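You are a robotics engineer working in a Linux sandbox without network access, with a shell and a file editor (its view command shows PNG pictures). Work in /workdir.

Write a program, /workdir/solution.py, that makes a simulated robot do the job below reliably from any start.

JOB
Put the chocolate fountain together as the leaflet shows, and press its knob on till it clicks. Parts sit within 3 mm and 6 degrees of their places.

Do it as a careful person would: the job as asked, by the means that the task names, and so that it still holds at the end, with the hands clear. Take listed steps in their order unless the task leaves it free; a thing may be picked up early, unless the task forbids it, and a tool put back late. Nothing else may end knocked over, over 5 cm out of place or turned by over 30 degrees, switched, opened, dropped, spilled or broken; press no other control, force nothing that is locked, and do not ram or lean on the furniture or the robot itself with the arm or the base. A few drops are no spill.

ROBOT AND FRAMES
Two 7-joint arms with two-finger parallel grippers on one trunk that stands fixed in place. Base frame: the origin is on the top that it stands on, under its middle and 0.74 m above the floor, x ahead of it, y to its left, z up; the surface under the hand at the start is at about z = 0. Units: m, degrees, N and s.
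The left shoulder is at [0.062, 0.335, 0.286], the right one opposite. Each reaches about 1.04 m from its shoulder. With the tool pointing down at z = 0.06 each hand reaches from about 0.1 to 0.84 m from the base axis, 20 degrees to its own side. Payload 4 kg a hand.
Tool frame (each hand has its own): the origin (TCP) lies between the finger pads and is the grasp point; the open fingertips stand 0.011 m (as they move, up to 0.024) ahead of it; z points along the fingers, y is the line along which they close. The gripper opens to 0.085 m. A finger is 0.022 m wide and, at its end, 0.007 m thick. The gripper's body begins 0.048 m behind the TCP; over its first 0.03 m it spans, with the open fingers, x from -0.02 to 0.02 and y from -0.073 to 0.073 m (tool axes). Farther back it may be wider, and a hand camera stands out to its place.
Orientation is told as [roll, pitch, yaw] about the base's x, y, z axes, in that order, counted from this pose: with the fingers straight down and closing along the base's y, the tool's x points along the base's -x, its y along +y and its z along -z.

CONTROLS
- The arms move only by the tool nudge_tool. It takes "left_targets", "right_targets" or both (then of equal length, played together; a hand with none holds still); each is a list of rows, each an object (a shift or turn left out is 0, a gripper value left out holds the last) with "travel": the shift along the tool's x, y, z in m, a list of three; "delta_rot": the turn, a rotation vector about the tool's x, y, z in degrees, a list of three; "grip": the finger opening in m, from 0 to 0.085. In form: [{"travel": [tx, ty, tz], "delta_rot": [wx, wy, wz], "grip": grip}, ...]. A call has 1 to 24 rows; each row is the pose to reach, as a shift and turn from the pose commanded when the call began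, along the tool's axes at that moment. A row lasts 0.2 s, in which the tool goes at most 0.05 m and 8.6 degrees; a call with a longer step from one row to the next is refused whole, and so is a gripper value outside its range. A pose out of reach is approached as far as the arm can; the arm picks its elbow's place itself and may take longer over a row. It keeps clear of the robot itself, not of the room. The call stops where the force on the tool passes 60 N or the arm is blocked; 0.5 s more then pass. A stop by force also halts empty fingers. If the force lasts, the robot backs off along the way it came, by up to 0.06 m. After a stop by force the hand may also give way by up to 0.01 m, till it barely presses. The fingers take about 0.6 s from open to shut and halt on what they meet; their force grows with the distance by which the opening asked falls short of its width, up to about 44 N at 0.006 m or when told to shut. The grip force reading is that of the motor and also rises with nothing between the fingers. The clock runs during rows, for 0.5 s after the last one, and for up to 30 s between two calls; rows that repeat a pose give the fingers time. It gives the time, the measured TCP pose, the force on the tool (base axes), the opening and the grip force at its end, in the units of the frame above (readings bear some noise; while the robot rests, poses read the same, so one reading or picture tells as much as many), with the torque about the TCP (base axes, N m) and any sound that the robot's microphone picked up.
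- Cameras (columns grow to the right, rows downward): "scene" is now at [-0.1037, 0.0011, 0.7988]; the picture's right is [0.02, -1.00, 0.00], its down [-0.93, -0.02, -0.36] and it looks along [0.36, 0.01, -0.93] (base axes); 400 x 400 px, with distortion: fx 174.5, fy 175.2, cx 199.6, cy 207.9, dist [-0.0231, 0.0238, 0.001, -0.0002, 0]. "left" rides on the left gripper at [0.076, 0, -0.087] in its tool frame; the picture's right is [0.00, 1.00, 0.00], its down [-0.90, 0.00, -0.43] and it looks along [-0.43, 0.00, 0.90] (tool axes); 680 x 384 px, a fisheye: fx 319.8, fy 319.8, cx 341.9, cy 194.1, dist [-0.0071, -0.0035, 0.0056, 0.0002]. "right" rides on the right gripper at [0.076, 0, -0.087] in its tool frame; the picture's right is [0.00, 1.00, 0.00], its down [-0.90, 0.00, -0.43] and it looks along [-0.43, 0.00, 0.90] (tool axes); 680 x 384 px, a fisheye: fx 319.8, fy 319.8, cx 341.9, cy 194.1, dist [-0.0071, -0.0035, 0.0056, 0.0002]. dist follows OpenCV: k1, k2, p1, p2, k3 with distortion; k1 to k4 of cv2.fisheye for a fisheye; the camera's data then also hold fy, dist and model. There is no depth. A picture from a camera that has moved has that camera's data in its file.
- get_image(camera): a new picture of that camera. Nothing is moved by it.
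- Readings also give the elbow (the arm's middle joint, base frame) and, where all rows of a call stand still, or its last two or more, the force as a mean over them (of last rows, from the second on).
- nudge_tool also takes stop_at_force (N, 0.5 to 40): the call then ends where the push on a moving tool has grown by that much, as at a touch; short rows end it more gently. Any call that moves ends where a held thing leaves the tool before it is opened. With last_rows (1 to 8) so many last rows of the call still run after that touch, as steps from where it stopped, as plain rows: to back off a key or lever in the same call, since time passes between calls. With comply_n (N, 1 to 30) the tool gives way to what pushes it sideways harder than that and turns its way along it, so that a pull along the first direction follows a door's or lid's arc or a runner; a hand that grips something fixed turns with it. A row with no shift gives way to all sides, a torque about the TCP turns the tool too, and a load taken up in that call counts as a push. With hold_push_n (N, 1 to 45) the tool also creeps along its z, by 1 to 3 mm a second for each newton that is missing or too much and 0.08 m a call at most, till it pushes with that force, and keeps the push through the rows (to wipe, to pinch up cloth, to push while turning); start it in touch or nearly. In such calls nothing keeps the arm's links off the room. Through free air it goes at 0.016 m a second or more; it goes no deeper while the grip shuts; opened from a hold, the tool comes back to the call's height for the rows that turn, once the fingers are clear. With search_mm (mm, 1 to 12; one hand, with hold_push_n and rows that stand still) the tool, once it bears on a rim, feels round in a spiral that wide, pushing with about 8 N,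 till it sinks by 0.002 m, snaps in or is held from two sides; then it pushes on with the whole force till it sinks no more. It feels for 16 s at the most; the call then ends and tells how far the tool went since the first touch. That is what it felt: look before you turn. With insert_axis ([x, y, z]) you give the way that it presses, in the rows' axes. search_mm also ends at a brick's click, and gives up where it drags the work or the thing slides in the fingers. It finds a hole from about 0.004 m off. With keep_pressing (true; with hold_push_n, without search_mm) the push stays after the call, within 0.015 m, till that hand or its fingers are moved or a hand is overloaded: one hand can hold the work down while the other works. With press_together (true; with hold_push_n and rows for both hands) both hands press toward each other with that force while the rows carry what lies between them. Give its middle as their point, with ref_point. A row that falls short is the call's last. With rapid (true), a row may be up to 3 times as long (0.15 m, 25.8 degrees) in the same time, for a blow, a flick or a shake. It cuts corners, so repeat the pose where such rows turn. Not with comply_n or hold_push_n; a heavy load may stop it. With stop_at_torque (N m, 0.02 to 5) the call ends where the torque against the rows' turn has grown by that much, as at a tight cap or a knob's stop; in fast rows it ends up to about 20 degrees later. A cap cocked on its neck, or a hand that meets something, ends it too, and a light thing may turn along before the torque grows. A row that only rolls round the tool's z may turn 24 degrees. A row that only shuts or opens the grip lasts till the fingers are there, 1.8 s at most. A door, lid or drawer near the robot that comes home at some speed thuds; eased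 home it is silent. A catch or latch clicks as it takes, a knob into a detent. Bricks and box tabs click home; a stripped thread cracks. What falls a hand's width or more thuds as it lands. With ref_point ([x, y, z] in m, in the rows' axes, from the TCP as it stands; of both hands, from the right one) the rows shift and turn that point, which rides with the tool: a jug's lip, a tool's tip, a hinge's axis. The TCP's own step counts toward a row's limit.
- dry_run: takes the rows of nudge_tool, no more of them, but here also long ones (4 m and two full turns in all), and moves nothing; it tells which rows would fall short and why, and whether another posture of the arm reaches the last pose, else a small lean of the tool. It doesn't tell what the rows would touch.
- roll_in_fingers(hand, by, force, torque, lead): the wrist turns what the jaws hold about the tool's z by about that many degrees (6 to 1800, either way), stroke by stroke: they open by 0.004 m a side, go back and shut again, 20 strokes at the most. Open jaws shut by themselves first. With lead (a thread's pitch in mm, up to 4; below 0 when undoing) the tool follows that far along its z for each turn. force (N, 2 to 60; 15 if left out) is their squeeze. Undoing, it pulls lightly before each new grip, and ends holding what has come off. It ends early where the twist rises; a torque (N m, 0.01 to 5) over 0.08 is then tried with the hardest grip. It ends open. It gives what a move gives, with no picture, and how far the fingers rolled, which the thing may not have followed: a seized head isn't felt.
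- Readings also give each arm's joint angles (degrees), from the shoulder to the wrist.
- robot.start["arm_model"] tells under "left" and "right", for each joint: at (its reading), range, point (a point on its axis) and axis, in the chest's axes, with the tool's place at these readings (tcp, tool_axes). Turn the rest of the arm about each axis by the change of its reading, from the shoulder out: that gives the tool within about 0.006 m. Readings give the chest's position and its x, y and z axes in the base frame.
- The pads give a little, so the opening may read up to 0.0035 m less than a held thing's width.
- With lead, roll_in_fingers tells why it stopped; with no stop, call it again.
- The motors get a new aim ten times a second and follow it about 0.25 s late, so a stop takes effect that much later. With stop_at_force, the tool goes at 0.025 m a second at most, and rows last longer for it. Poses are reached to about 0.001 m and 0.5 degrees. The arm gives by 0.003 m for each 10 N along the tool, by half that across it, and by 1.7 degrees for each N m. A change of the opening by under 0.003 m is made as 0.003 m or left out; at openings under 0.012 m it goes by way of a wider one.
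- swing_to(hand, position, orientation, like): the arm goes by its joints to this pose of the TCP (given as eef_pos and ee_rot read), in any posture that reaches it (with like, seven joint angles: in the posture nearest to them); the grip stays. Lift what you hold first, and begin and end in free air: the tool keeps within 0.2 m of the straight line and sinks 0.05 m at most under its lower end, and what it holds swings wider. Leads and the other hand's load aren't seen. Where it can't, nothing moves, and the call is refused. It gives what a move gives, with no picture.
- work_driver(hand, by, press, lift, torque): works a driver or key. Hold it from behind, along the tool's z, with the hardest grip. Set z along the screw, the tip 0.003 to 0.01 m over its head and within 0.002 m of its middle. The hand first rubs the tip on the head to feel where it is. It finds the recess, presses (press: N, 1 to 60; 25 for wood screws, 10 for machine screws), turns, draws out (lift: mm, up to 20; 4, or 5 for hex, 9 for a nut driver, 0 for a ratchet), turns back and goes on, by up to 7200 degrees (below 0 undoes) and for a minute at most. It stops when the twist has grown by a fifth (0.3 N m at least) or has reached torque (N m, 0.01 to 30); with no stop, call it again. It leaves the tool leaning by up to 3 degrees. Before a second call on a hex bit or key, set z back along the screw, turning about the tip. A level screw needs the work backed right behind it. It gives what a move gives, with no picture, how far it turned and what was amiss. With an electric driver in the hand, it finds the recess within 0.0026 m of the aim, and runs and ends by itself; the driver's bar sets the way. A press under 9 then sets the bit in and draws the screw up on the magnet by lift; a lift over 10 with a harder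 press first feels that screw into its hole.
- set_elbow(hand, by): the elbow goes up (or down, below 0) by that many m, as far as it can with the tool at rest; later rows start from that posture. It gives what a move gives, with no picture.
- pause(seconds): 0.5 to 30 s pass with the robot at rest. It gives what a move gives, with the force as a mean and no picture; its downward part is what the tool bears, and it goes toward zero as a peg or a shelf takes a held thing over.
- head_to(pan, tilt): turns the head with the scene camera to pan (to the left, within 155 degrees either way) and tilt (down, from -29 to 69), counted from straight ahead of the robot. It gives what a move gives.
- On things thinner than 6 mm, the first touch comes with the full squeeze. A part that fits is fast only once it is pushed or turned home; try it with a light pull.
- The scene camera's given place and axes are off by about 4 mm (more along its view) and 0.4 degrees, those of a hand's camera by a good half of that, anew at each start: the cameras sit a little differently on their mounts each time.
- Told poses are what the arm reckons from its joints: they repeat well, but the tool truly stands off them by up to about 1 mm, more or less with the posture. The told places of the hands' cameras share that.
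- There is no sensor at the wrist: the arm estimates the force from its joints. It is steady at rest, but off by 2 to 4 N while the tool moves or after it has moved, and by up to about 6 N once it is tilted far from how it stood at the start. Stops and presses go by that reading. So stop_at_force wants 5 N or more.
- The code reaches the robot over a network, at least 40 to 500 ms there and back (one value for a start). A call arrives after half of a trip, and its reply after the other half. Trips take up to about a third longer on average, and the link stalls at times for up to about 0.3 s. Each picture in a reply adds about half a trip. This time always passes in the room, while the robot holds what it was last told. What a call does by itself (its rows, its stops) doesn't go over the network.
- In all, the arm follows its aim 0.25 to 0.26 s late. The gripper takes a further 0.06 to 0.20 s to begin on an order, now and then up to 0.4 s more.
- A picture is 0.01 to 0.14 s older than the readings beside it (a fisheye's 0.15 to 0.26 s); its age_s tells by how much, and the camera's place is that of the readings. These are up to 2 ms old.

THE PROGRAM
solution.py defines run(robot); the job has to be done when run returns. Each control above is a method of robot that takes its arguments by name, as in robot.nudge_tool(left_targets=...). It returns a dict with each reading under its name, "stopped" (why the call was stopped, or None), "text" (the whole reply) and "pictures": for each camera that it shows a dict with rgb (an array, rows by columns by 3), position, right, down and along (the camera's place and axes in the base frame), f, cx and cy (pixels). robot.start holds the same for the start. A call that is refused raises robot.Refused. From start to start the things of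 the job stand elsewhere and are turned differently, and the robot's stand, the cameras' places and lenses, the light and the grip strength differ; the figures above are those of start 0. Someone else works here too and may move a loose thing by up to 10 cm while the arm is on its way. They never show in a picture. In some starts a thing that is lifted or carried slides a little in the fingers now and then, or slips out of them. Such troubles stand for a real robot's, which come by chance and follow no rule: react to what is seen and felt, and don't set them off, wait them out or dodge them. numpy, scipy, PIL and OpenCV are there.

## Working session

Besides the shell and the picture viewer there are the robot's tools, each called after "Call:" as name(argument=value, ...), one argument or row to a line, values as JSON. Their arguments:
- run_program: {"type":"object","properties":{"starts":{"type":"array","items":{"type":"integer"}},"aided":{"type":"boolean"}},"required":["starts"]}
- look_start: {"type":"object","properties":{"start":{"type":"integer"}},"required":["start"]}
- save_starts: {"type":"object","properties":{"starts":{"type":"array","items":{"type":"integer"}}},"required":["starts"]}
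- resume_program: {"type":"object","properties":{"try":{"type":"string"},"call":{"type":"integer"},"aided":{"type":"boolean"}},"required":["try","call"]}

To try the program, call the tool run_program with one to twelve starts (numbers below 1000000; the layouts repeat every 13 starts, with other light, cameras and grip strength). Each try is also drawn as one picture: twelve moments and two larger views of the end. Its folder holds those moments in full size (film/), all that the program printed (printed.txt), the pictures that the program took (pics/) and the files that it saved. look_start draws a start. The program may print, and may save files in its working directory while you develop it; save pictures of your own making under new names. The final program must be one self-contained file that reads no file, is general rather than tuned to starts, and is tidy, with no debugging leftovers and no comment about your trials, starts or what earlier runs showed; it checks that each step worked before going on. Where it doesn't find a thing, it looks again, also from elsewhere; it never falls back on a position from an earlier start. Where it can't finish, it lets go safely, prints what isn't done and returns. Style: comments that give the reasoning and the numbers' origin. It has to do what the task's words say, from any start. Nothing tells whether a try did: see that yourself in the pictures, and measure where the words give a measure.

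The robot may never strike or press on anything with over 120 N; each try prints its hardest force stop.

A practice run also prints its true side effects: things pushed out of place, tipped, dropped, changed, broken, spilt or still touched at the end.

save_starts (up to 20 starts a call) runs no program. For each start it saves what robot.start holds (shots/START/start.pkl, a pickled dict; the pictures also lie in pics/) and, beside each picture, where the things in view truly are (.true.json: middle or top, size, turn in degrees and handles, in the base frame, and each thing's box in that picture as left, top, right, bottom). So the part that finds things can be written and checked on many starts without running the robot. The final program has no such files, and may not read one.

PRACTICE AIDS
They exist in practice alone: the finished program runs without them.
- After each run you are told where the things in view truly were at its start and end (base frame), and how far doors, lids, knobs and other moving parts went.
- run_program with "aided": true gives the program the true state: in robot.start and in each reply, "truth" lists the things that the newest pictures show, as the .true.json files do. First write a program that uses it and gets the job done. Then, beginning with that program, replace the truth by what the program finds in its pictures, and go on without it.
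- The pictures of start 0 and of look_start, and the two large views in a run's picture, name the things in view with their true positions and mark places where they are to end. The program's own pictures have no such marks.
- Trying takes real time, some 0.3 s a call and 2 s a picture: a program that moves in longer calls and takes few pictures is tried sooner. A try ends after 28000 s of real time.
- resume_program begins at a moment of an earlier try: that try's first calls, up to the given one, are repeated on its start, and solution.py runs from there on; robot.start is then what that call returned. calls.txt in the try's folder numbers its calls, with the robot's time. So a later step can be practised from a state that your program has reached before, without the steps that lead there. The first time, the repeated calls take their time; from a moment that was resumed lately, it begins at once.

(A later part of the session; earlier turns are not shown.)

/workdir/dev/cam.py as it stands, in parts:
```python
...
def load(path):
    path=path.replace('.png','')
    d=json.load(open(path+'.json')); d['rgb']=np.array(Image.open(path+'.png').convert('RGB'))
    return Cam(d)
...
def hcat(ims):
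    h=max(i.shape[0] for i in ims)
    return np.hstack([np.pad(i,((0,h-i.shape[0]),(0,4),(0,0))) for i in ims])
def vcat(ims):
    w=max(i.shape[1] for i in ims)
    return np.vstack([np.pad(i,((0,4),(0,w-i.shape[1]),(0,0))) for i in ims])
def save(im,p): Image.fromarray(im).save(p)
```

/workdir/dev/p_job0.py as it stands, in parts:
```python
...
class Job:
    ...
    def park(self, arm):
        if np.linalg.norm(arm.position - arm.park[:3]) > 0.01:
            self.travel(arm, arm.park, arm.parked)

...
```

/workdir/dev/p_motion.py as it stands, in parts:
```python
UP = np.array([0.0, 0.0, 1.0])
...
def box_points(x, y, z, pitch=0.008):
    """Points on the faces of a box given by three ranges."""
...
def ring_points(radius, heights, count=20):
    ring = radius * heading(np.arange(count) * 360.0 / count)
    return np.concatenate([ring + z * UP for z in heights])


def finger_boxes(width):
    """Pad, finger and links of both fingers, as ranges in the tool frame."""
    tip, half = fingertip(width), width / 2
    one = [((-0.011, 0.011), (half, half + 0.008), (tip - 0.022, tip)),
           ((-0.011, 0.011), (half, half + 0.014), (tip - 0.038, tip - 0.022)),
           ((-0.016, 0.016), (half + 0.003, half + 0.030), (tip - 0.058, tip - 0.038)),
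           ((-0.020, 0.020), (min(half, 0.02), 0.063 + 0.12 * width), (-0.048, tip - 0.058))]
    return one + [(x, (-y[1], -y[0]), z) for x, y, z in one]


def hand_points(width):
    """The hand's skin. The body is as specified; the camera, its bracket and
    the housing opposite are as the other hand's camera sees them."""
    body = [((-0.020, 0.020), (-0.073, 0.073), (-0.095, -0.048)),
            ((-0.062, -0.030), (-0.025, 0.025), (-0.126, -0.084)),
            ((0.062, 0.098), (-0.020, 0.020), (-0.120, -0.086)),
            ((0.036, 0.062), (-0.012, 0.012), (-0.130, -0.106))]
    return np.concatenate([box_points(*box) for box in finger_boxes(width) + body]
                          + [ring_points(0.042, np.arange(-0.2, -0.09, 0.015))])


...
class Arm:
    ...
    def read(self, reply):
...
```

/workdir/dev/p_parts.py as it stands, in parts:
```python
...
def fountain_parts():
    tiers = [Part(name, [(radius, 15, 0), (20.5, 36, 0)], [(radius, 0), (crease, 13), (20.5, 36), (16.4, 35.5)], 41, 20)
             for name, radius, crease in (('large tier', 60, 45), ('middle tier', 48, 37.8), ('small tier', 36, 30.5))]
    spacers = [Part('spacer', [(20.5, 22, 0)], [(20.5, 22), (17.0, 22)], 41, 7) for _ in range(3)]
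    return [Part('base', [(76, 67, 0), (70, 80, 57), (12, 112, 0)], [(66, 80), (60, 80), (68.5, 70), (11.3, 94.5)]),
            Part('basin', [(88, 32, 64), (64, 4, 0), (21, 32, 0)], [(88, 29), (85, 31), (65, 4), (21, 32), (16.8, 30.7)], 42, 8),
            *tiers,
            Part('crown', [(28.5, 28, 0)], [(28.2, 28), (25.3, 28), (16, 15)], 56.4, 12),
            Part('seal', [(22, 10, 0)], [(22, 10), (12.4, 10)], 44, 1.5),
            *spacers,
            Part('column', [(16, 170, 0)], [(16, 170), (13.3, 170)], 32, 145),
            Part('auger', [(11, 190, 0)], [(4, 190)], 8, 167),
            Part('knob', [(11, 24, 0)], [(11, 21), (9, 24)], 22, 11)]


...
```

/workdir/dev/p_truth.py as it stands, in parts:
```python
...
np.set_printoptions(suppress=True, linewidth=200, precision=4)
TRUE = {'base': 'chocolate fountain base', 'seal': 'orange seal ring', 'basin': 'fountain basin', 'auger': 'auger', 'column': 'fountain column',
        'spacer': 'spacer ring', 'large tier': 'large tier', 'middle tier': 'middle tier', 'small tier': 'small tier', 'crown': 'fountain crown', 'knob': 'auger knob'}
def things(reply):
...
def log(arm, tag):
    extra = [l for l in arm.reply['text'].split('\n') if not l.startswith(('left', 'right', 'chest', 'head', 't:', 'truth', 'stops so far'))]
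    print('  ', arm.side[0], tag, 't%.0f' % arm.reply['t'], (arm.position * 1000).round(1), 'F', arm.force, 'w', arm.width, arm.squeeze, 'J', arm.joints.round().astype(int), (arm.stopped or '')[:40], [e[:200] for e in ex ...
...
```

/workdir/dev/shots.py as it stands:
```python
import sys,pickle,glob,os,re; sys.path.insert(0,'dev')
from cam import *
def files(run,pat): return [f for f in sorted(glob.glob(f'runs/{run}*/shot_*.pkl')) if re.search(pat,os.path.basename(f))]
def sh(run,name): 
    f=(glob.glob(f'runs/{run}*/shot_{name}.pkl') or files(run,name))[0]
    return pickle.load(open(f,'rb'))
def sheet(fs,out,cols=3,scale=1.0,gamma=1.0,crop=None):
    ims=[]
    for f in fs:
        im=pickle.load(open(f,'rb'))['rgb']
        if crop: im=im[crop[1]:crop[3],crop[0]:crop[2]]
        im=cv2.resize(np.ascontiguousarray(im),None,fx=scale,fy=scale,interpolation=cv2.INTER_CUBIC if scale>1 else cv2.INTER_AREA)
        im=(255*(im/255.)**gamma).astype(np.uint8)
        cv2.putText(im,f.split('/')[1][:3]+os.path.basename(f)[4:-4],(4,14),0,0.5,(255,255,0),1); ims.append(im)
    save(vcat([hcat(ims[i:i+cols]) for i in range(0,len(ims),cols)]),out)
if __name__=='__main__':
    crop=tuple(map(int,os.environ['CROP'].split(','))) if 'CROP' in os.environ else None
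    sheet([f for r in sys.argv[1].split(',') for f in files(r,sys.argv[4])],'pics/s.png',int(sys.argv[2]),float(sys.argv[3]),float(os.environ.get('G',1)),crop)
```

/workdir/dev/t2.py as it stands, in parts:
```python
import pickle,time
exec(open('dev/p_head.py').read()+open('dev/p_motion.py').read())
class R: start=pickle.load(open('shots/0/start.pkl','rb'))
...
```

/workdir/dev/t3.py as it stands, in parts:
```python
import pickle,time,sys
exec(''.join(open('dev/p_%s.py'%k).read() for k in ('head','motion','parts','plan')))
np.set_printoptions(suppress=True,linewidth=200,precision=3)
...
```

```bash
cd /workdir
cat > dev/p_view.py <<'EOF'


# ---------------------------------------------------------------------------
# Pictures from the hands' cameras
# ---------------------------------------------------------------------------

class View:
    """One picture, with where it was taken from."""

    def __init__(self, arm, picture):
        self.arm, self.picture = arm, picture
        self.told_position = np.array(picture['position'])
        self.told_axes = Rotation.from_matrix([picture['right'], picture['down'], picture['along']])
        # In the logarithm an edge is as strong in shade as in light; the 12
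        # keeps the grain of the darkest parts down.
        self.image = np.log(np.asarray(picture['rgb'], np.float32) + 12)
        rows, columns = np.indices(self.image.shape[:2])
        inside = np.hypot(columns - picture['cx'], rows - picture['cy']) < picture['f']
        self.free = inside.astype(np.float32)
        for box in finger_boxes(arm.width):
            self.hide(arm.position + box_points(*box, pitch=0.03) @ arm.axes.T)

    def camera(self, mount=None):
        """The camera's place and axes, given how it is shifted and turned on its mount."""
        mount = self.arm.mount if mount is None else mount
        return (self.told_position + self.told_axes.inv().apply(mount[:3]),
                (Rotation.from_rotvec(-mount[3:]) * self.told_axes).as_matrix())

    def project(self, points, mount=None):
        position, axes = self.camera(mount)
        seen, lens = (points - position) @ axes.T, self.picture
        off_axis = np.hypot(seen[..., 0], seen[..., 1]) + 1e-9
        angle = np.arctan2(off_axis, seen[..., 2])
        bent = angle * np.polyval([*lens['dist'][::-1], 1], np.minimum(angle, 1.2) ** 2)
        return seen[..., :2] * (bent / off_axis)[..., None] * [lens['f'], lens['fy']] + [lens['cx'], lens['cy']]

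    def hide(self, points):
        """Masks what lies behind the convex body round these points."""
        hull = cv2.convexHull(self.project(points).round().astype(np.int32))
        cv2.fillConvexPoly(self.free, hull, 0)
        cv2.polylines(self.free, [hull], True, 0, 5)

    def flat(self, xs, ys, z):
        """The picture as it falls on a level plane, and where that is in sight."""
        points = np.stack(np.broadcast_arrays(xs, ys[:, None], z), -1)
        where = self.project(points).astype(np.float32)
        return (cv2.remap(self.image, where, None, cv2.INTER_LINEAR, borderMode=cv2.BORDER_REPLICATE),
                cv2.remap(self.free, where, None, cv2.INTER_LINEAR))


def ring_kernels(radius):
    """A ring of this radius in cells, plain and weighted by twice its normal's angle."""
    ticks = np.arange(-int(radius) - 2, int(radius) + 3)
    spot = ticks + 1j * ticks[:, None]
    ring = np.maximum(1 - np.abs(np.abs(spot) - radius), 0)
    ring /= ring.sum()
    doubled = ring * np.exp(2j * np.angle(spot))
    return [kernel.astype(np.float32) for kernel in (ring, doubled.real, doubled.imag)]


def edge_field(image, blur):
    """Twice the edges' direction as a vector, about 1 long on any clear edge."""
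    image = cv2.GaussianBlur(image, (0, 0), blur)
    dx, dy = (cv2.Sobel(image, cv2.CV_32F, *way, ksize=1) * blur for way in ((1, 0), (0, 1)))
    xx, yy, xy = (cv2.transform(a * b, np.ones((1, 3))) for a, b in ((dx, dx), (dy, dy), (dx, dy)))
    scale = 2 * cv2.GaussianBlur(xx + yy, (0, 0), 2 * blur) + FAINT
    return (xx - yy) / scale, 2 * xy / scale

FAINT = 0.01

def evidence(view, edges, xs, ys, z):
    """For a part with its foot at each place of a grid: how much of its circles
    lies on edges that run their way, and how much of them is in sight."""
    pitch = xs[1] - xs[0]
    # A pixel's width on the table decides how finely edges are worth taking.
    pixel = np.linalg.norm(view.told_position - [xs.mean(), ys.mean(), z + edges[:, 1].max()]) / view.picture['f']
    blur = max(0.7 * pixel / pitch, 0.6)
    found, seen = 0, 0
    for height in np.unique(edges[:, 1]):
        radii = edges[edges[:, 1] == height, 0] / pitch
        pad = int(radii.max() + 3 + 4 * blur)
        wide = [ticks[0] + pitch * np.arange(-pad, len(ticks) + pad) for ticks in (xs, ys)]
        image, free = view.flat(*wide, z + height)
        along, across = edge_field(image, blur)
        for radius in radii:
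            sums = [cv2.filter2D(field * free, -1, kernel)[pad:-pad, pad:-pad]
                    for field, kernel in zip((free, along, across), ring_kernels(radius))]
            seen, found = seen + sums[0], found + sums[1] + sums[2]
    return found / len(edges), seen / len(edges)


def ticks_round(centre, reach, pitch):
    steps = np.arange(-np.ceil(reach / pitch), np.ceil(reach / pitch) + 1)
    return centre[0] + pitch * steps, centre[1] + pitch * steps


def peak(score, xs, ys):
    """The best place, to a fraction of a cell, and its score."""
    row, column = np.unravel_index(np.argmax(score), score.shape)
    place = []
    for line, k, ticks in ((score[row], column, xs), (score[:, column], row, ys)):
        a, b, c = line[k - 1:k + 2] if 0 < k < len(line) - 1 else (0, 1, 0)
        place.append(ticks[k] + (ticks[1] - ticks[0]) * 0.5 * (a - c) / min(a - 2 * b + c, -1e-9))
    return np.array(place), score[row, column]
EOF
cat > dev/vt.py <<'EOF'
# offline vision test helpers
import sys,time,pickle,glob,os,re; sys.path.insert(0,'dev')
from shots import files, hcat, vcat, save
MODS=os.environ.get('MODS','head motion parts plan view').split()
exec(''.join(open('dev/p_%s.py'%k).read() for k in MODS))
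np.set_printoptions(suppress=True,linewidth=220,precision=2)
cv2.setNumThreads(1)
TRUE = {'base': 'chocolate fountain base', 'seal': 'orange seal ring', 'basin': 'fountain basin', 'auger': 'auger', 'column': 'fountain column',
        'spacer': 'spacer ring', 'large tier': 'large tier', 'middle tier': 'middle tier', 'small tier': 'small tier', 'crown': 'fountain crown', 'knob': 'auger knob'}
RUNS=sorted([d.split('/')[1]+'/' for d in glob.glob('runs/00[678]_*')],key=lambda s:int(s[:-1].split('start')[1]))
class FakeArm:
    def __init__(s,side): s.side=side; s.mount=np.zeros(6); s.sign=1. if side=='left' else -1.
def shots(run,pat): return [f for f in sorted(glob.glob(f'runs/{run}shot_*.pkl')) if re.search(pat,os.path.basename(f))]
def view(f,arms):
    d=pickle.load(open(f,'rb')); a=arms[d['side']]; a.position,a.axes,a.width,a.pose=d['tcp'],d['Rt'],d['w'],d['pose']
    v=View(a,d); v.d=d; v.name=f; return v
def new_arms(run=None):
    arms={s:FakeArm(s) for s in ('left','right')}
    if run and os.path.exists('dev/mounts.pkl'):
        m=pickle.load(open('dev/mounts.pkl','rb')).get(run)
        if m:
            for s in arms: arms[s].mount=m[s]
    return arms
def feet(v,part):
    h=0.112 if part.name=='base' else part.height
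    return [np.array(x['centre'])-h/2*UP for x in v.d['truth'] if x['name']==TRUE[part.name]]
PARTS={p.name:p for p in fountain_parts()}
def overlay(v,items=(),scale=1,gamma=.7,mask=True):
    im=(255*(v.d['rgb']/255.)**gamma).astype(np.uint8); im=cv2.resize(im,None,fx=scale,fy=scale,interpolation=cv2.INTER_CUBIC)
    if mask:
        c,_=cv2.findContours(cv2.resize((v.free>.5).astype(np.uint8),None,fx=scale,fy=scale,interpolation=0),cv2.RETR_LIST,cv2.CHAIN_APPROX_NONE); cv2.drawContours(im,c,-1,(0,200,255),1)
    for edges,at in items:
        for r,z in edges:
            for u,w in (v.project(ring_points(r,[z],24)+at)+.5)*scale-.5:
                if 0<=u<im.shape[1]-1 and 0<=w<im.shape[0]-1: im[int(round(w)),int(round(u))]=(0,255,0)
    cv2.putText(im,v.name.split('/')[1][4:]+os.path.basename(v.name)[4:-4],(150*scale,14),0,.5,(255,255,0),1)
    return im
EOF
cat > dev/v3.py <<'EOF'
exec(open('dev/vt.py').read())
arms=new_arms(); ims=[]
for pat in ('survey0','seal_gate','auger_gate','largetier_gate','knob_gate','crown_look'):
    v=view(shots(RUNS[4],pat)[0],arms); ims.append(overlay(v))
save(vcat([hcat(ims[i:i+2]) for i in range(0,6,2)]),'pics/s.png')
EOF
python3 dev/v3.py
```

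```text
(no output)
```

View /workdir/pics/s.png

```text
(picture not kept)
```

```bash
cd /workdir; python3 - <<'EOF'
s=open('dev/p_motion.py').read()
s=s.replace('''    """Pad, finger and links of both fingers, as ranges in the tool frame."""''','''    """Pad, finger and links of both fingers, and the body, as ranges in the tool frame."""''')
s=s.replace("    return one + [(x, (-y[1], -y[0]), z) for x, y, z in one]","    return one + [(x, (-y[1], -y[0]), z) for x, y, z in one] + [((-0.02, 0.02), (-0.073, 0.073), (-0.095, -0.048))]")
s=s.replace("""    body = [((-0.020, 0.020), (-0.073, 0.073), (-0.095, -0.048)),
            ((-0.062""","""    body = [((-0.062""")
s=s.replace('''"""The hand's skin. The body is as specified; the camera, its bracket and
    the housing opposite are as the other hand's camera sees them."""''','''"""The hand's skin, with the housing on its back, the camera and its bracket
    as the other hand's camera sees them, and the wrist."""''')
open('dev/p_motion.py','w').write(s)
EOF
cat > dev/v4.py <<'EOF'
exec(open('dev/vt.py').read())
# global maps for each part, one start
run=RUNS[int(sys.argv[1])]; arms=new_arms(); V=[view(f,arms) for f in shots(run,'survey')]
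xs=np.arange(.08,.42,.002); ys=np.arange(-.5,.5,.002); ims=[]
for name,p in PARTS.items():
    t=time.time(); F=0;S=0
    for v in V:
        f,s=evidence(v,p.edges,xs,ys,0 if name=='base' else .01); f=cv2.dilate(f,np.ones((3,3))); F=F+f;S=S+s
    sc=F/(S+.7); tr=[f for v in V for f in feet(v,p)]
    d=np.min([np.hypot(xs-f[0],ys[:,None]-f[1]) for f in tr],0)
    far=np.where(d>.012,sc,0)
    print(name,'true %.2f'%sc[d<.004].max(),'false %.2f'%far.max(),peak(far,xs,ys)[0]*1000,'%.1fs'%(time.time()-t))
    ims.append(np.repeat((np.clip(sc/sc.max(),0,1)*255).astype(np.uint8)[...,None],3,2))
save(hcat(ims[:6]+ims[6:]),'pics/s.png')
EOF
python3 dev/v4.py 8
```

```text
base true 0.35 false 0.25 [179.17  12.81] 0.8s
basin true 0.31 false 0.20 [ 279.69 -186.44] 1.2s
large tier true 0.39 false 0.22 [ 291.16 -316.11] 0.9s
middle tier true 0.36 false 0.25 [ 280.62 -184.46] 0.9s
small tier true 0.32 false 0.24 [ 291.51 -316.7 ] 0.7s
crown true 0.32 false 0.29 [157.72 188.9 ] 0.4s
seal true 0.56 false 0.38 [233.89 351.33] 0.3s
spacer true 0.42 false 0.36 [ 295.23 -321.12] 0.3s
column true 0.37 false 0.32 [ 179. -321.] 0.2s
auger true 0.28 false 0.47 [ 322.45 -267.73] 0.1s
knob true 0.19 false 0.48 [159.39 194.65] 0.3s
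```

```bash
cd /workdir; ls; ls dev; cat dev/build.sh; wc -l dev/*.py
```

```text
__pycache__
dev
pics
runs
shots
solution.py
start0
ba.py
base0.py
base1.py
build.sh
cal0.pkl
cam.py
cfit.py
kin.py
mont.py
p_head.py
p_job0.py
p_motion.py
p_parts.py
p_plan.py
p_truth.py
p_view.py
pr.sh
pred.py
room.py
rz.py
shots.py
t1.py
t2.py
t3.py
t4.py
t5.py
v1.py
v2.py
v3.py
v4.py
vt.py
#!/bin/bash
cd /workdir; : > solution.py; for k in "$@"; do cat dev/p_$k.py >> solution.py; done; python3 -m py_compile solution.py && wc -l solution.py
   39 dev/ba.py
   35 dev/base0.py
   63 dev/base1.py
   49 dev/cam.py
   54 dev/cfit.py
   34 dev/kin.py
   12 dev/mont.py
    8 dev/p_head.py
  119 dev/p_job0.py
  325 dev/p_motion.py
   72 dev/p_parts.py
  123 dev/p_plan.py
   37 dev/p_truth.py
  104 dev/p_view.py
   17 dev/pred.py
   25 dev/room.py
   25 dev/rz.py
   18 dev/shots.py
   15 dev/t1.py
    7 dev/t2.py
   22 dev/t3.py
   22 dev/t4.py
   13 dev/t5.py
   10 dev/v1.py
   12 dev/v2.py
    5 dev/v3.py
   14 dev/v4.py
   37 dev/vt.py
 1316 total
```

```bash
cd /workdir; cat dev/p_head.py dev/p_motion.py
```

```text
"""Puts the chocolate fountain together as its leaflet shows."""
from dataclasses import dataclass, field

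import cv2
import numpy as np
from scipy.optimize import least_squares
from scipy.spatial.transform import Rotation

UP = np.array([0.0, 0.0, 1.0])
FINGERS_DOWN = np.diag([-1.0, 1.0, -1.0])
CAMERA_IN_TOOL = np.array([0.076, 0.0, -0.087])
WIDE_OPEN = 0.085


class Stuck(Exception):
    """The job cannot go on."""


# ---------------------------------------------------------------------------
# Poses. A pose is [x, y, z, bearing, lean]. The bearing is the side on which
# the hand's camera stands (degrees from the base's x). The lean turns the hand
# about its closing line, so the pads stay parallel to an upright part; below 0
# the wrist leans away from the camera, which then stands over the part.
# ---------------------------------------------------------------------------

def heading(bearing):
    angle = np.radians(bearing)
    return np.stack([np.cos(angle), np.sin(angle), 0 * angle], -1)


def attitude(bearing, lean):
    """The tool's axes, as columns."""
    out = heading(bearing)
    lean = np.radians(lean)[..., None]
    x = np.cos(lean) * out - np.sin(lean) * UP
    z = -np.sin(lean) * out - np.cos(lean) * UP
    return np.stack([x, np.cross(z, x), z], -1)


def axes_of(pose):
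    return attitude(pose[..., 3], pose[..., 4])


def shifted(pose, by):
    return pose + np.concatenate([by, np.zeros(np.shape(by)[:-1] + (2,))], -1)


def at_height(pose, z):
    return shifted(pose, (z - pose[..., 2:3]) * UP)


def fingertip(width):
    """How far the tips stand ahead of the TCP: they swing on 0.057 m links."""
    return 0.0247 - 0.057 * (1 - np.sqrt(1 - (width / 0.114 - 0.087) ** 2))


def box_points(x, y, z, pitch=0.008):
    """Points on the faces of a box given by three ranges."""
    ticks = [np.linspace(a, b, 1 + int(np.ceil(abs(b - a) / pitch))) for a, b in (x, y, z)]
    grid = np.stack(np.meshgrid(*ticks, indexing='ij'), -1)
    skin = np.ones(grid.shape[:3], bool)
    skin[1:-1, 1:-1, 1:-1] = False
    return grid[skin]


def ring_points(radius, heights, count=20):
    ring = radius * heading(np.arange(count) * 360.0 / count)
    return np.concatenate([ring + z * UP for z in heights])


def finger_boxes(width):
    """Pad, finger and links of both fingers, and the body, as ranges in the tool frame."""
    tip, half = fingertip(width), width / 2
    one = [((-0.011, 0.011), (half, half + 0.008), (tip - 0.022, tip)),
           ((-0.011, 0.011), (half, half + 0.014), (tip - 0.038, tip - 0.022)),
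           ((-0.016, 0.016), (half + 0.003, half + 0.030), (tip - 0.058, tip - 0.038)),
           ((-0.020, 0.020), (min(half, 0.02), 0.063 + 0.12 * width), (-0.048, tip - 0.058))]
    return one + [(x, (-y[1], -y[0]), z) for x, y, z in one] + [((-0.02, 0.02), (-0.073, 0.073), (-0.095, -0.048))]


def hand_points(width):
    """The hand's skin, with the housing on its back, the camera and its bracket
    as the other hand's camera sees them, and the wrist."""
    body = [((-0.062, -0.030), (-0.025, 0.025), (-0.126, -0.084)),
            ((0.062, 0.098), (-0.020, 0.020), (-0.120, -0.086)),
            ((0.036, 0.062), (-0.012, 0.012), (-0.130, -0.106))]
    return np.concatenate([box_points(*box) for box in finger_boxes(width) + body]
                          + [ring_points(0.042, np.arange(-0.2, -0.09, 0.015))])


# ---------------------------------------------------------------------------
# What the arms must keep clear of
# ---------------------------------------------------------------------------

# The furniture round the table, as boxes (low corner, high corner), read off
# the head camera's pictures: the wall, its shelves, the counter on the right,
# and the back of the table, where cloths lie.
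FURNITURE = np.array([[[0.650, -1, -1], [2, 1, 2]],
                      [[0.440, -0.5, 0.575], [2, 0.65, 2]],
                      [[0.050, -2, -1], [2, -0.515, 0.17]],
                      [[0.400, -1, -1], [2, 1, 0.08]]])
# The robot's own fixed parts, as upright tubes (x, y, outer radius, top, inner
# radius): the arms' feet and the head's mast with its bracket.
FIXTURES = np.array([[0.06, 0.33, 0.056, 0.2, 0], [0.06, -0.33, 0.056, 0.2, 0], [-0.045, 0, 0.05, 1.0, 0],
                     [0, 0, 0.055, 0.15, 0], [0.05, 0, 0.035, 0.135, 0]])
LINK_RADIUS = 0.055


def gap_to_tubes(points, tubes):
    x, y, z = (points[..., k, None] for k in range(3))
    off_axis = np.hypot(x - tubes[:, 0], y - tubes[:, 1])
    return np.maximum(np.maximum(off_axis - tubes[:, 2], tubes[:, 4] - off_axis), z - tubes[:, 3]).min(-1)


def gap_to_room(points):
    spot = points[..., None, :]
    beyond = np.maximum(FURNITURE[:, 0] - spot, spot - FURNITURE[:, 1])
    boxes = np.linalg.norm(np.maximum(beyond, 0), axis=-1).min(-1)
    # The leaflet (0.42 m wide, 0.265 m high) leans back by 25 degrees at the
    # middle of the table's back; 3 cm all round allow for how it was put down.
    x, y, z = np.moveaxis(points, -1, 0)
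    leaflet = np.maximum.reduce([0.91 * (0.39 - x) + 0.42 * z, np.abs(y) - 0.26, z - 0.28])
    return np.minimum(boxes, leaflet)


def gap_to_all(points, tubes):
    return np.minimum(gap_to_tubes(points, np.concatenate([tubes, FIXTURES])), gap_to_room(points))


def hand_gap(poses, skin, tubes):
    """The least gap between the hand and everything else, for each pose."""
    return gap_to_all(poses[..., None, :3] + skin @ np.swapaxes(axes_of(poses), -1, -2), tubes).min(-1)


# ---------------------------------------------------------------------------
# One arm: its kinematics, and its moves
# ---------------------------------------------------------------------------

class Arm:
    SWIVELS = (-45.0, -30.0, -15.0, 0.0, 15.0, 30.0, 45.0)

    def __init__(self, robot, side):
        self.robot, self.side = robot, side
        self.sign = 1.0 if side == 'left' else -1.0
        model = robot.start['arm_model'][side]
        chest = np.array(robot.start['chest position'])
        self.model_at = np.array(model['at'])
        self.limits = np.array(model['range']).T
        self.model_points = np.array(model['point']) + chest
        self.model_axes = np.array(model['axis'])
        self.model_axes /= np.linalg.norm(self.model_axes, axis=1)[:, None]
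        self.model_tcp = np.array(model['tcp']) + chest
        self.model_tool = np.array(model['tool_axes']).T
        _, self.zero_tool, points, self.zero_axes = (a[0] for a in self.chain(np.zeros((1, 7))))
        self.shoulder = points[1]
        self.upper = points[3, 2] - points[1, 2]
        self.fore = points[5, 2] - points[3, 2]
        self.hand = np.linalg.norm(self.model_tcp - self.model_points[5])
        # Parked, the hand hangs over the table's own side, 0.1 m over the tallest part.
        self.park = np.array([0.24, 0.42 * self.sign, 0.30, 180 + 70 * self.sign, 0.0])
        self.parked = self.postures(self.park[None], np.zeros(1))[0]
        self.parked_outline = self.outline(self.parked)
        self.mount = np.zeros(6)
        self.read(robot.start)
        self.aim_here()

    # -- kinematics, each for many postures at once

    def chain(self, joints):
        """TCP, tool axes, and each joint's point and axis."""
        turn = np.broadcast_to(np.eye(3), (len(joints), 3, 3))
        shift = np.zeros((len(joints), 3))
        points, axes = [], []
        for k, (point, axis) in enumerate(zip(self.model_points, self.model_axes)):
            points.append(turn @ point + shift)
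            axes.append(turn @ axis)
            angle = np.radians(joints[:, k] - self.model_at[k])
            turn = turn @ Rotation.from_rotvec(angle[:, None] * axis).as_matrix()
            shift = points[-1] - turn @ point
        return (turn @ self.model_tcp + shift, turn @ self.model_tool,
                np.stack(points, 1), np.stack(axes, 1))

    def follow(self, joints, poses, rounds=2):
        """The postures that reach the poses with the least joint motion, which
        is how the robot picks its elbow's place."""
        wanted = axes_of(poses)
        for _ in range(rounds):
            tcp, tool, points, axes = self.chain(joints)
            twist = 0.5 * np.cross(tool, wanted, axis=1).sum(2)
            miss = np.concatenate([poses[:, :3] - tcp, twist], 1)
            slope = np.concatenate([np.cross(axes, tcp[:, None] - points), axes], 2)
            normal = np.swapaxes(slope, 1, 2) @ slope + 1e-5 * np.eye(6)
            step = (slope @ np.linalg.solve(normal, miss[..., None]))[..., 0]
            joints = joints + np.degrees(np.clip(step, -0.5, 0.5))
        return joints

    def postures(self, poses, swivels):
        """Postures for the poses, the elbow swung by so much from straight up."""
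        tool = axes_of(poses)
        line = poses[:, :3] - self.hand * tool[:, :, 2] - self.shoulder
        span = np.linalg.norm(line, axis=1, keepdims=True)
        line = line / span
        span = np.clip(span, self.upper - self.fore + 0.01, self.upper + self.fore - 0.001)
        along = (self.upper ** 2 - self.fore ** 2 + span ** 2) / (2 * span)
        level = np.cross(UP, line)
        level /= np.linalg.norm(level, axis=1, keepdims=True) + 1e-9
        swivels = np.radians(swivels)[:, None]
        out = np.cos(swivels) * np.cross(line, level) + np.sin(swivels) * level
        elbow = along * line + np.sqrt(self.upper ** 2 - along ** 2) * out
        upper, fore = elbow / self.upper, (span * line - elbow) / self.fore
        hinge = np.cross(upper, fore)
        hinge /= np.linalg.norm(hinge, axis=1, keepdims=True)
        upper_axes, fore_axes = (np.stack([np.cross(hinge, z), hinge, z], -1) for z in (upper, fore))
        first = self.zyz(upper_axes)
        leans_back = np.abs(first[:, 2]) > 90
        first[leans_back] = first[leans_back] * [1, -1, 1] + [180, 0, 180]
        bend = np.degrees(np.arccos((upper * fore).sum(1, keepdims=True)))
        last = self.zyz(np.swapaxes(fore_axes, 1, 2) @ tool @ self.zero_tool.T)
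        joints = np.concatenate([first, bend, last], 1) * np.sign(self.zero_axes[:, 1:].sum(1))
        return self.follow((joints + 180) % 360 - 180, poses, 3)

    @staticmethod
    def zyz(turn):
        return np.degrees(np.stack([np.arctan2(turn[:, 1, 2], turn[:, 0, 2]),
                                    np.arccos(np.clip(turn[:, 2, 2], -1, 1)),
                                    np.arctan2(turn[:, 2, 1], -turn[:, 2, 0])], 1))

    def link_points(self, joints):
        """Points along the links, from the upper arm's middle to the gripper."""
        tcp, _, points, _ = self.chain(joints)
        shoulder, elbow, wrist = points[:, 1], points[:, 3], points[:, 5]
        spans = [(shoulder, elbow, (0.5, 0.75)), (elbow, wrist, (0, 0.2, 0.4, 0.6, 0.8)),
                 (wrist, tcp, (0, 0.15, 0.3))]
        return np.stack([a + t * (b - a) for a, b, parts in spans for t in parts], 1), tcp

    def outline(self, joints):
        """Points along the links and the hand, for one posture."""
        links, tcp = self.link_points(joints[None])
        return np.concatenate([links[0], (links[0, -1] + tcp) / 2, tcp])

    def ease(self, joints, tubes, others, poses=None):
        """Rates postures: 1 with 5 cm round the links and 15 degrees to spare
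        in every joint, 0 at 1 cm or 3 degrees, and below 0 if not to be used."""
        links, tcp = self.link_points(joints)
        apart = np.linalg.norm(links[:, :, None] - others, axis=-1).min(-1) - 1.5 * LINK_RADIUS
        gap = np.minimum(gap_to_all(links, tubes), apart).min(1) - LINK_RADIUS
        spare = np.minimum(joints - self.limits[0], self.limits[1] - joints).min(1)
        # A nearly straight elbow is as awkward as a joint at its stop.
        spare = np.minimum(spare, joints[:, 3] - 20)
        rating = np.minimum(np.minimum((gap - 0.01) / 0.04, (spare - 3) / 12), 1)
        if poses is not None:
            rating[np.linalg.norm(tcp - poses[:, :3], axis=1) > 0.005] = -1
        return rating

    def ease_along(self, joints, path, tubes, others):
        """The worst rating on each of many paths (along the first axis)."""
        joints, ease = joints.copy(), np.ones(len(joints))
        for poses in path:
            alive = ease > 0
            if alive.any():
                joints[alive] = self.follow(joints[alive], poses[alive])
                ease[alive] = np.minimum(ease[alive], self.ease(joints[alive], tubes, others, poses[alive]))
        return ease

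    # -- readings

    def read(self, reply):
        side = self.side
        self.reply = reply
        self.position = np.array(reply[side + '_eef_pos'])
        turn = Rotation.from_euler('xyz', reply[side + '_ee_rot'], degrees=True)
        self.axes = turn.as_matrix() @ FINGERS_DOWN
        self.force = np.array(reply[side + '_contact_force'])
        self.width = reply[side + '_gripper_width']
        self.squeeze = reply[side + '_gripper_force']
        self.joints = np.array(reply[side + '_joint angles'])
        self.stopped = reply['stopped']

    def aim_here(self):
        """Takes the measured pose as the commanded one, as the robot does after a stop."""
        self.aim_position, self.aim_axes = self.position, self.axes
        bearing = np.degrees(np.arctan2(-self.axes[0, 1], self.axes[1, 1]) + np.pi)
        lean = np.degrees(np.arctan2(-self.axes[2, 0], -self.axes[2, 2]))
        self.pose = np.r_[self.position, bearing, lean]

    def aim_at(self, pose):
        self.pose, self.aim_position, self.aim_axes = pose, pose[:3], axes_of(pose)

    # -- moves. Rows count from the commanded pose, so that is kept track of:
    # counting from the measured one would add each move's error to the next.

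    def move(self, goal, step=0.04, grip=None, **options):
        """Goes straight to a pose. Tells whether it got there without a stop."""
        start, way = self.pose, goal - self.pose
        way[3] = (way[3] + 180) % 360 - 180
        # 6 degrees a row stays under the 8.6 allowed and within half a turn a call.
        count = int(np.ceil(max(np.linalg.norm(way[:3]) / step, np.hypot(*way[3:]) / 6, 1)))
        path = start + np.linspace(0, 1, count + 1)[1:, None] * way
        for part in np.array_split(path, int(np.ceil(count / 24))):
            travel = (part[:, :3] - self.aim_position) @ self.aim_axes
            turns = Rotation.from_matrix(self.aim_axes.T @ axes_of(part)).as_rotvec(degrees=True)
            rows = [{'travel': a.tolist(), 'delta_rot': b.tolist()} for a, b in zip(travel, turns)]
            if grip is not None:
                rows[0]['grip'] = float(grip)
            self.read(self.robot.nudge_tool(**{self.side + '_targets': rows}, **options))
            if self.stopped and "on the row's line" in self.stopped:
                done = (self.position - start[:3]) @ way[:3] / max(way[:3] @ way[:3], 1e-12)
                self.aim_at(start + done * way)
            elif self.stopped:
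                self.aim_here()
            else:
                self.aim_at(part[-1])
            if self.stopped:
                return False
        return np.linalg.norm(self.position - goal[:3]) < 0.005

    def grip(self, width):
        rows = [{'travel': [0.0, 0.0, 0.0], 'grip': float(width)}]
        self.read(self.robot.nudge_tool(**{self.side + '_targets': rows}))

    def swing(self, pose, joints):
        """Goes by the joints to a pose, in a given posture."""
        angles = Rotation.from_matrix(axes_of(pose) @ FINGERS_DOWN).as_euler('xyz', degrees=True)
        try:
            self.read(self.robot.swing_to(hand=self.side, position=pose[:3].tolist(),
                                          orientation=angles.tolist(), like=joints.tolist()))
        except self.robot.Refused:
            return False
        if self.stopped:
            self.aim_here()
        else:
            self.aim_at(pose)
        return not self.stopped
```

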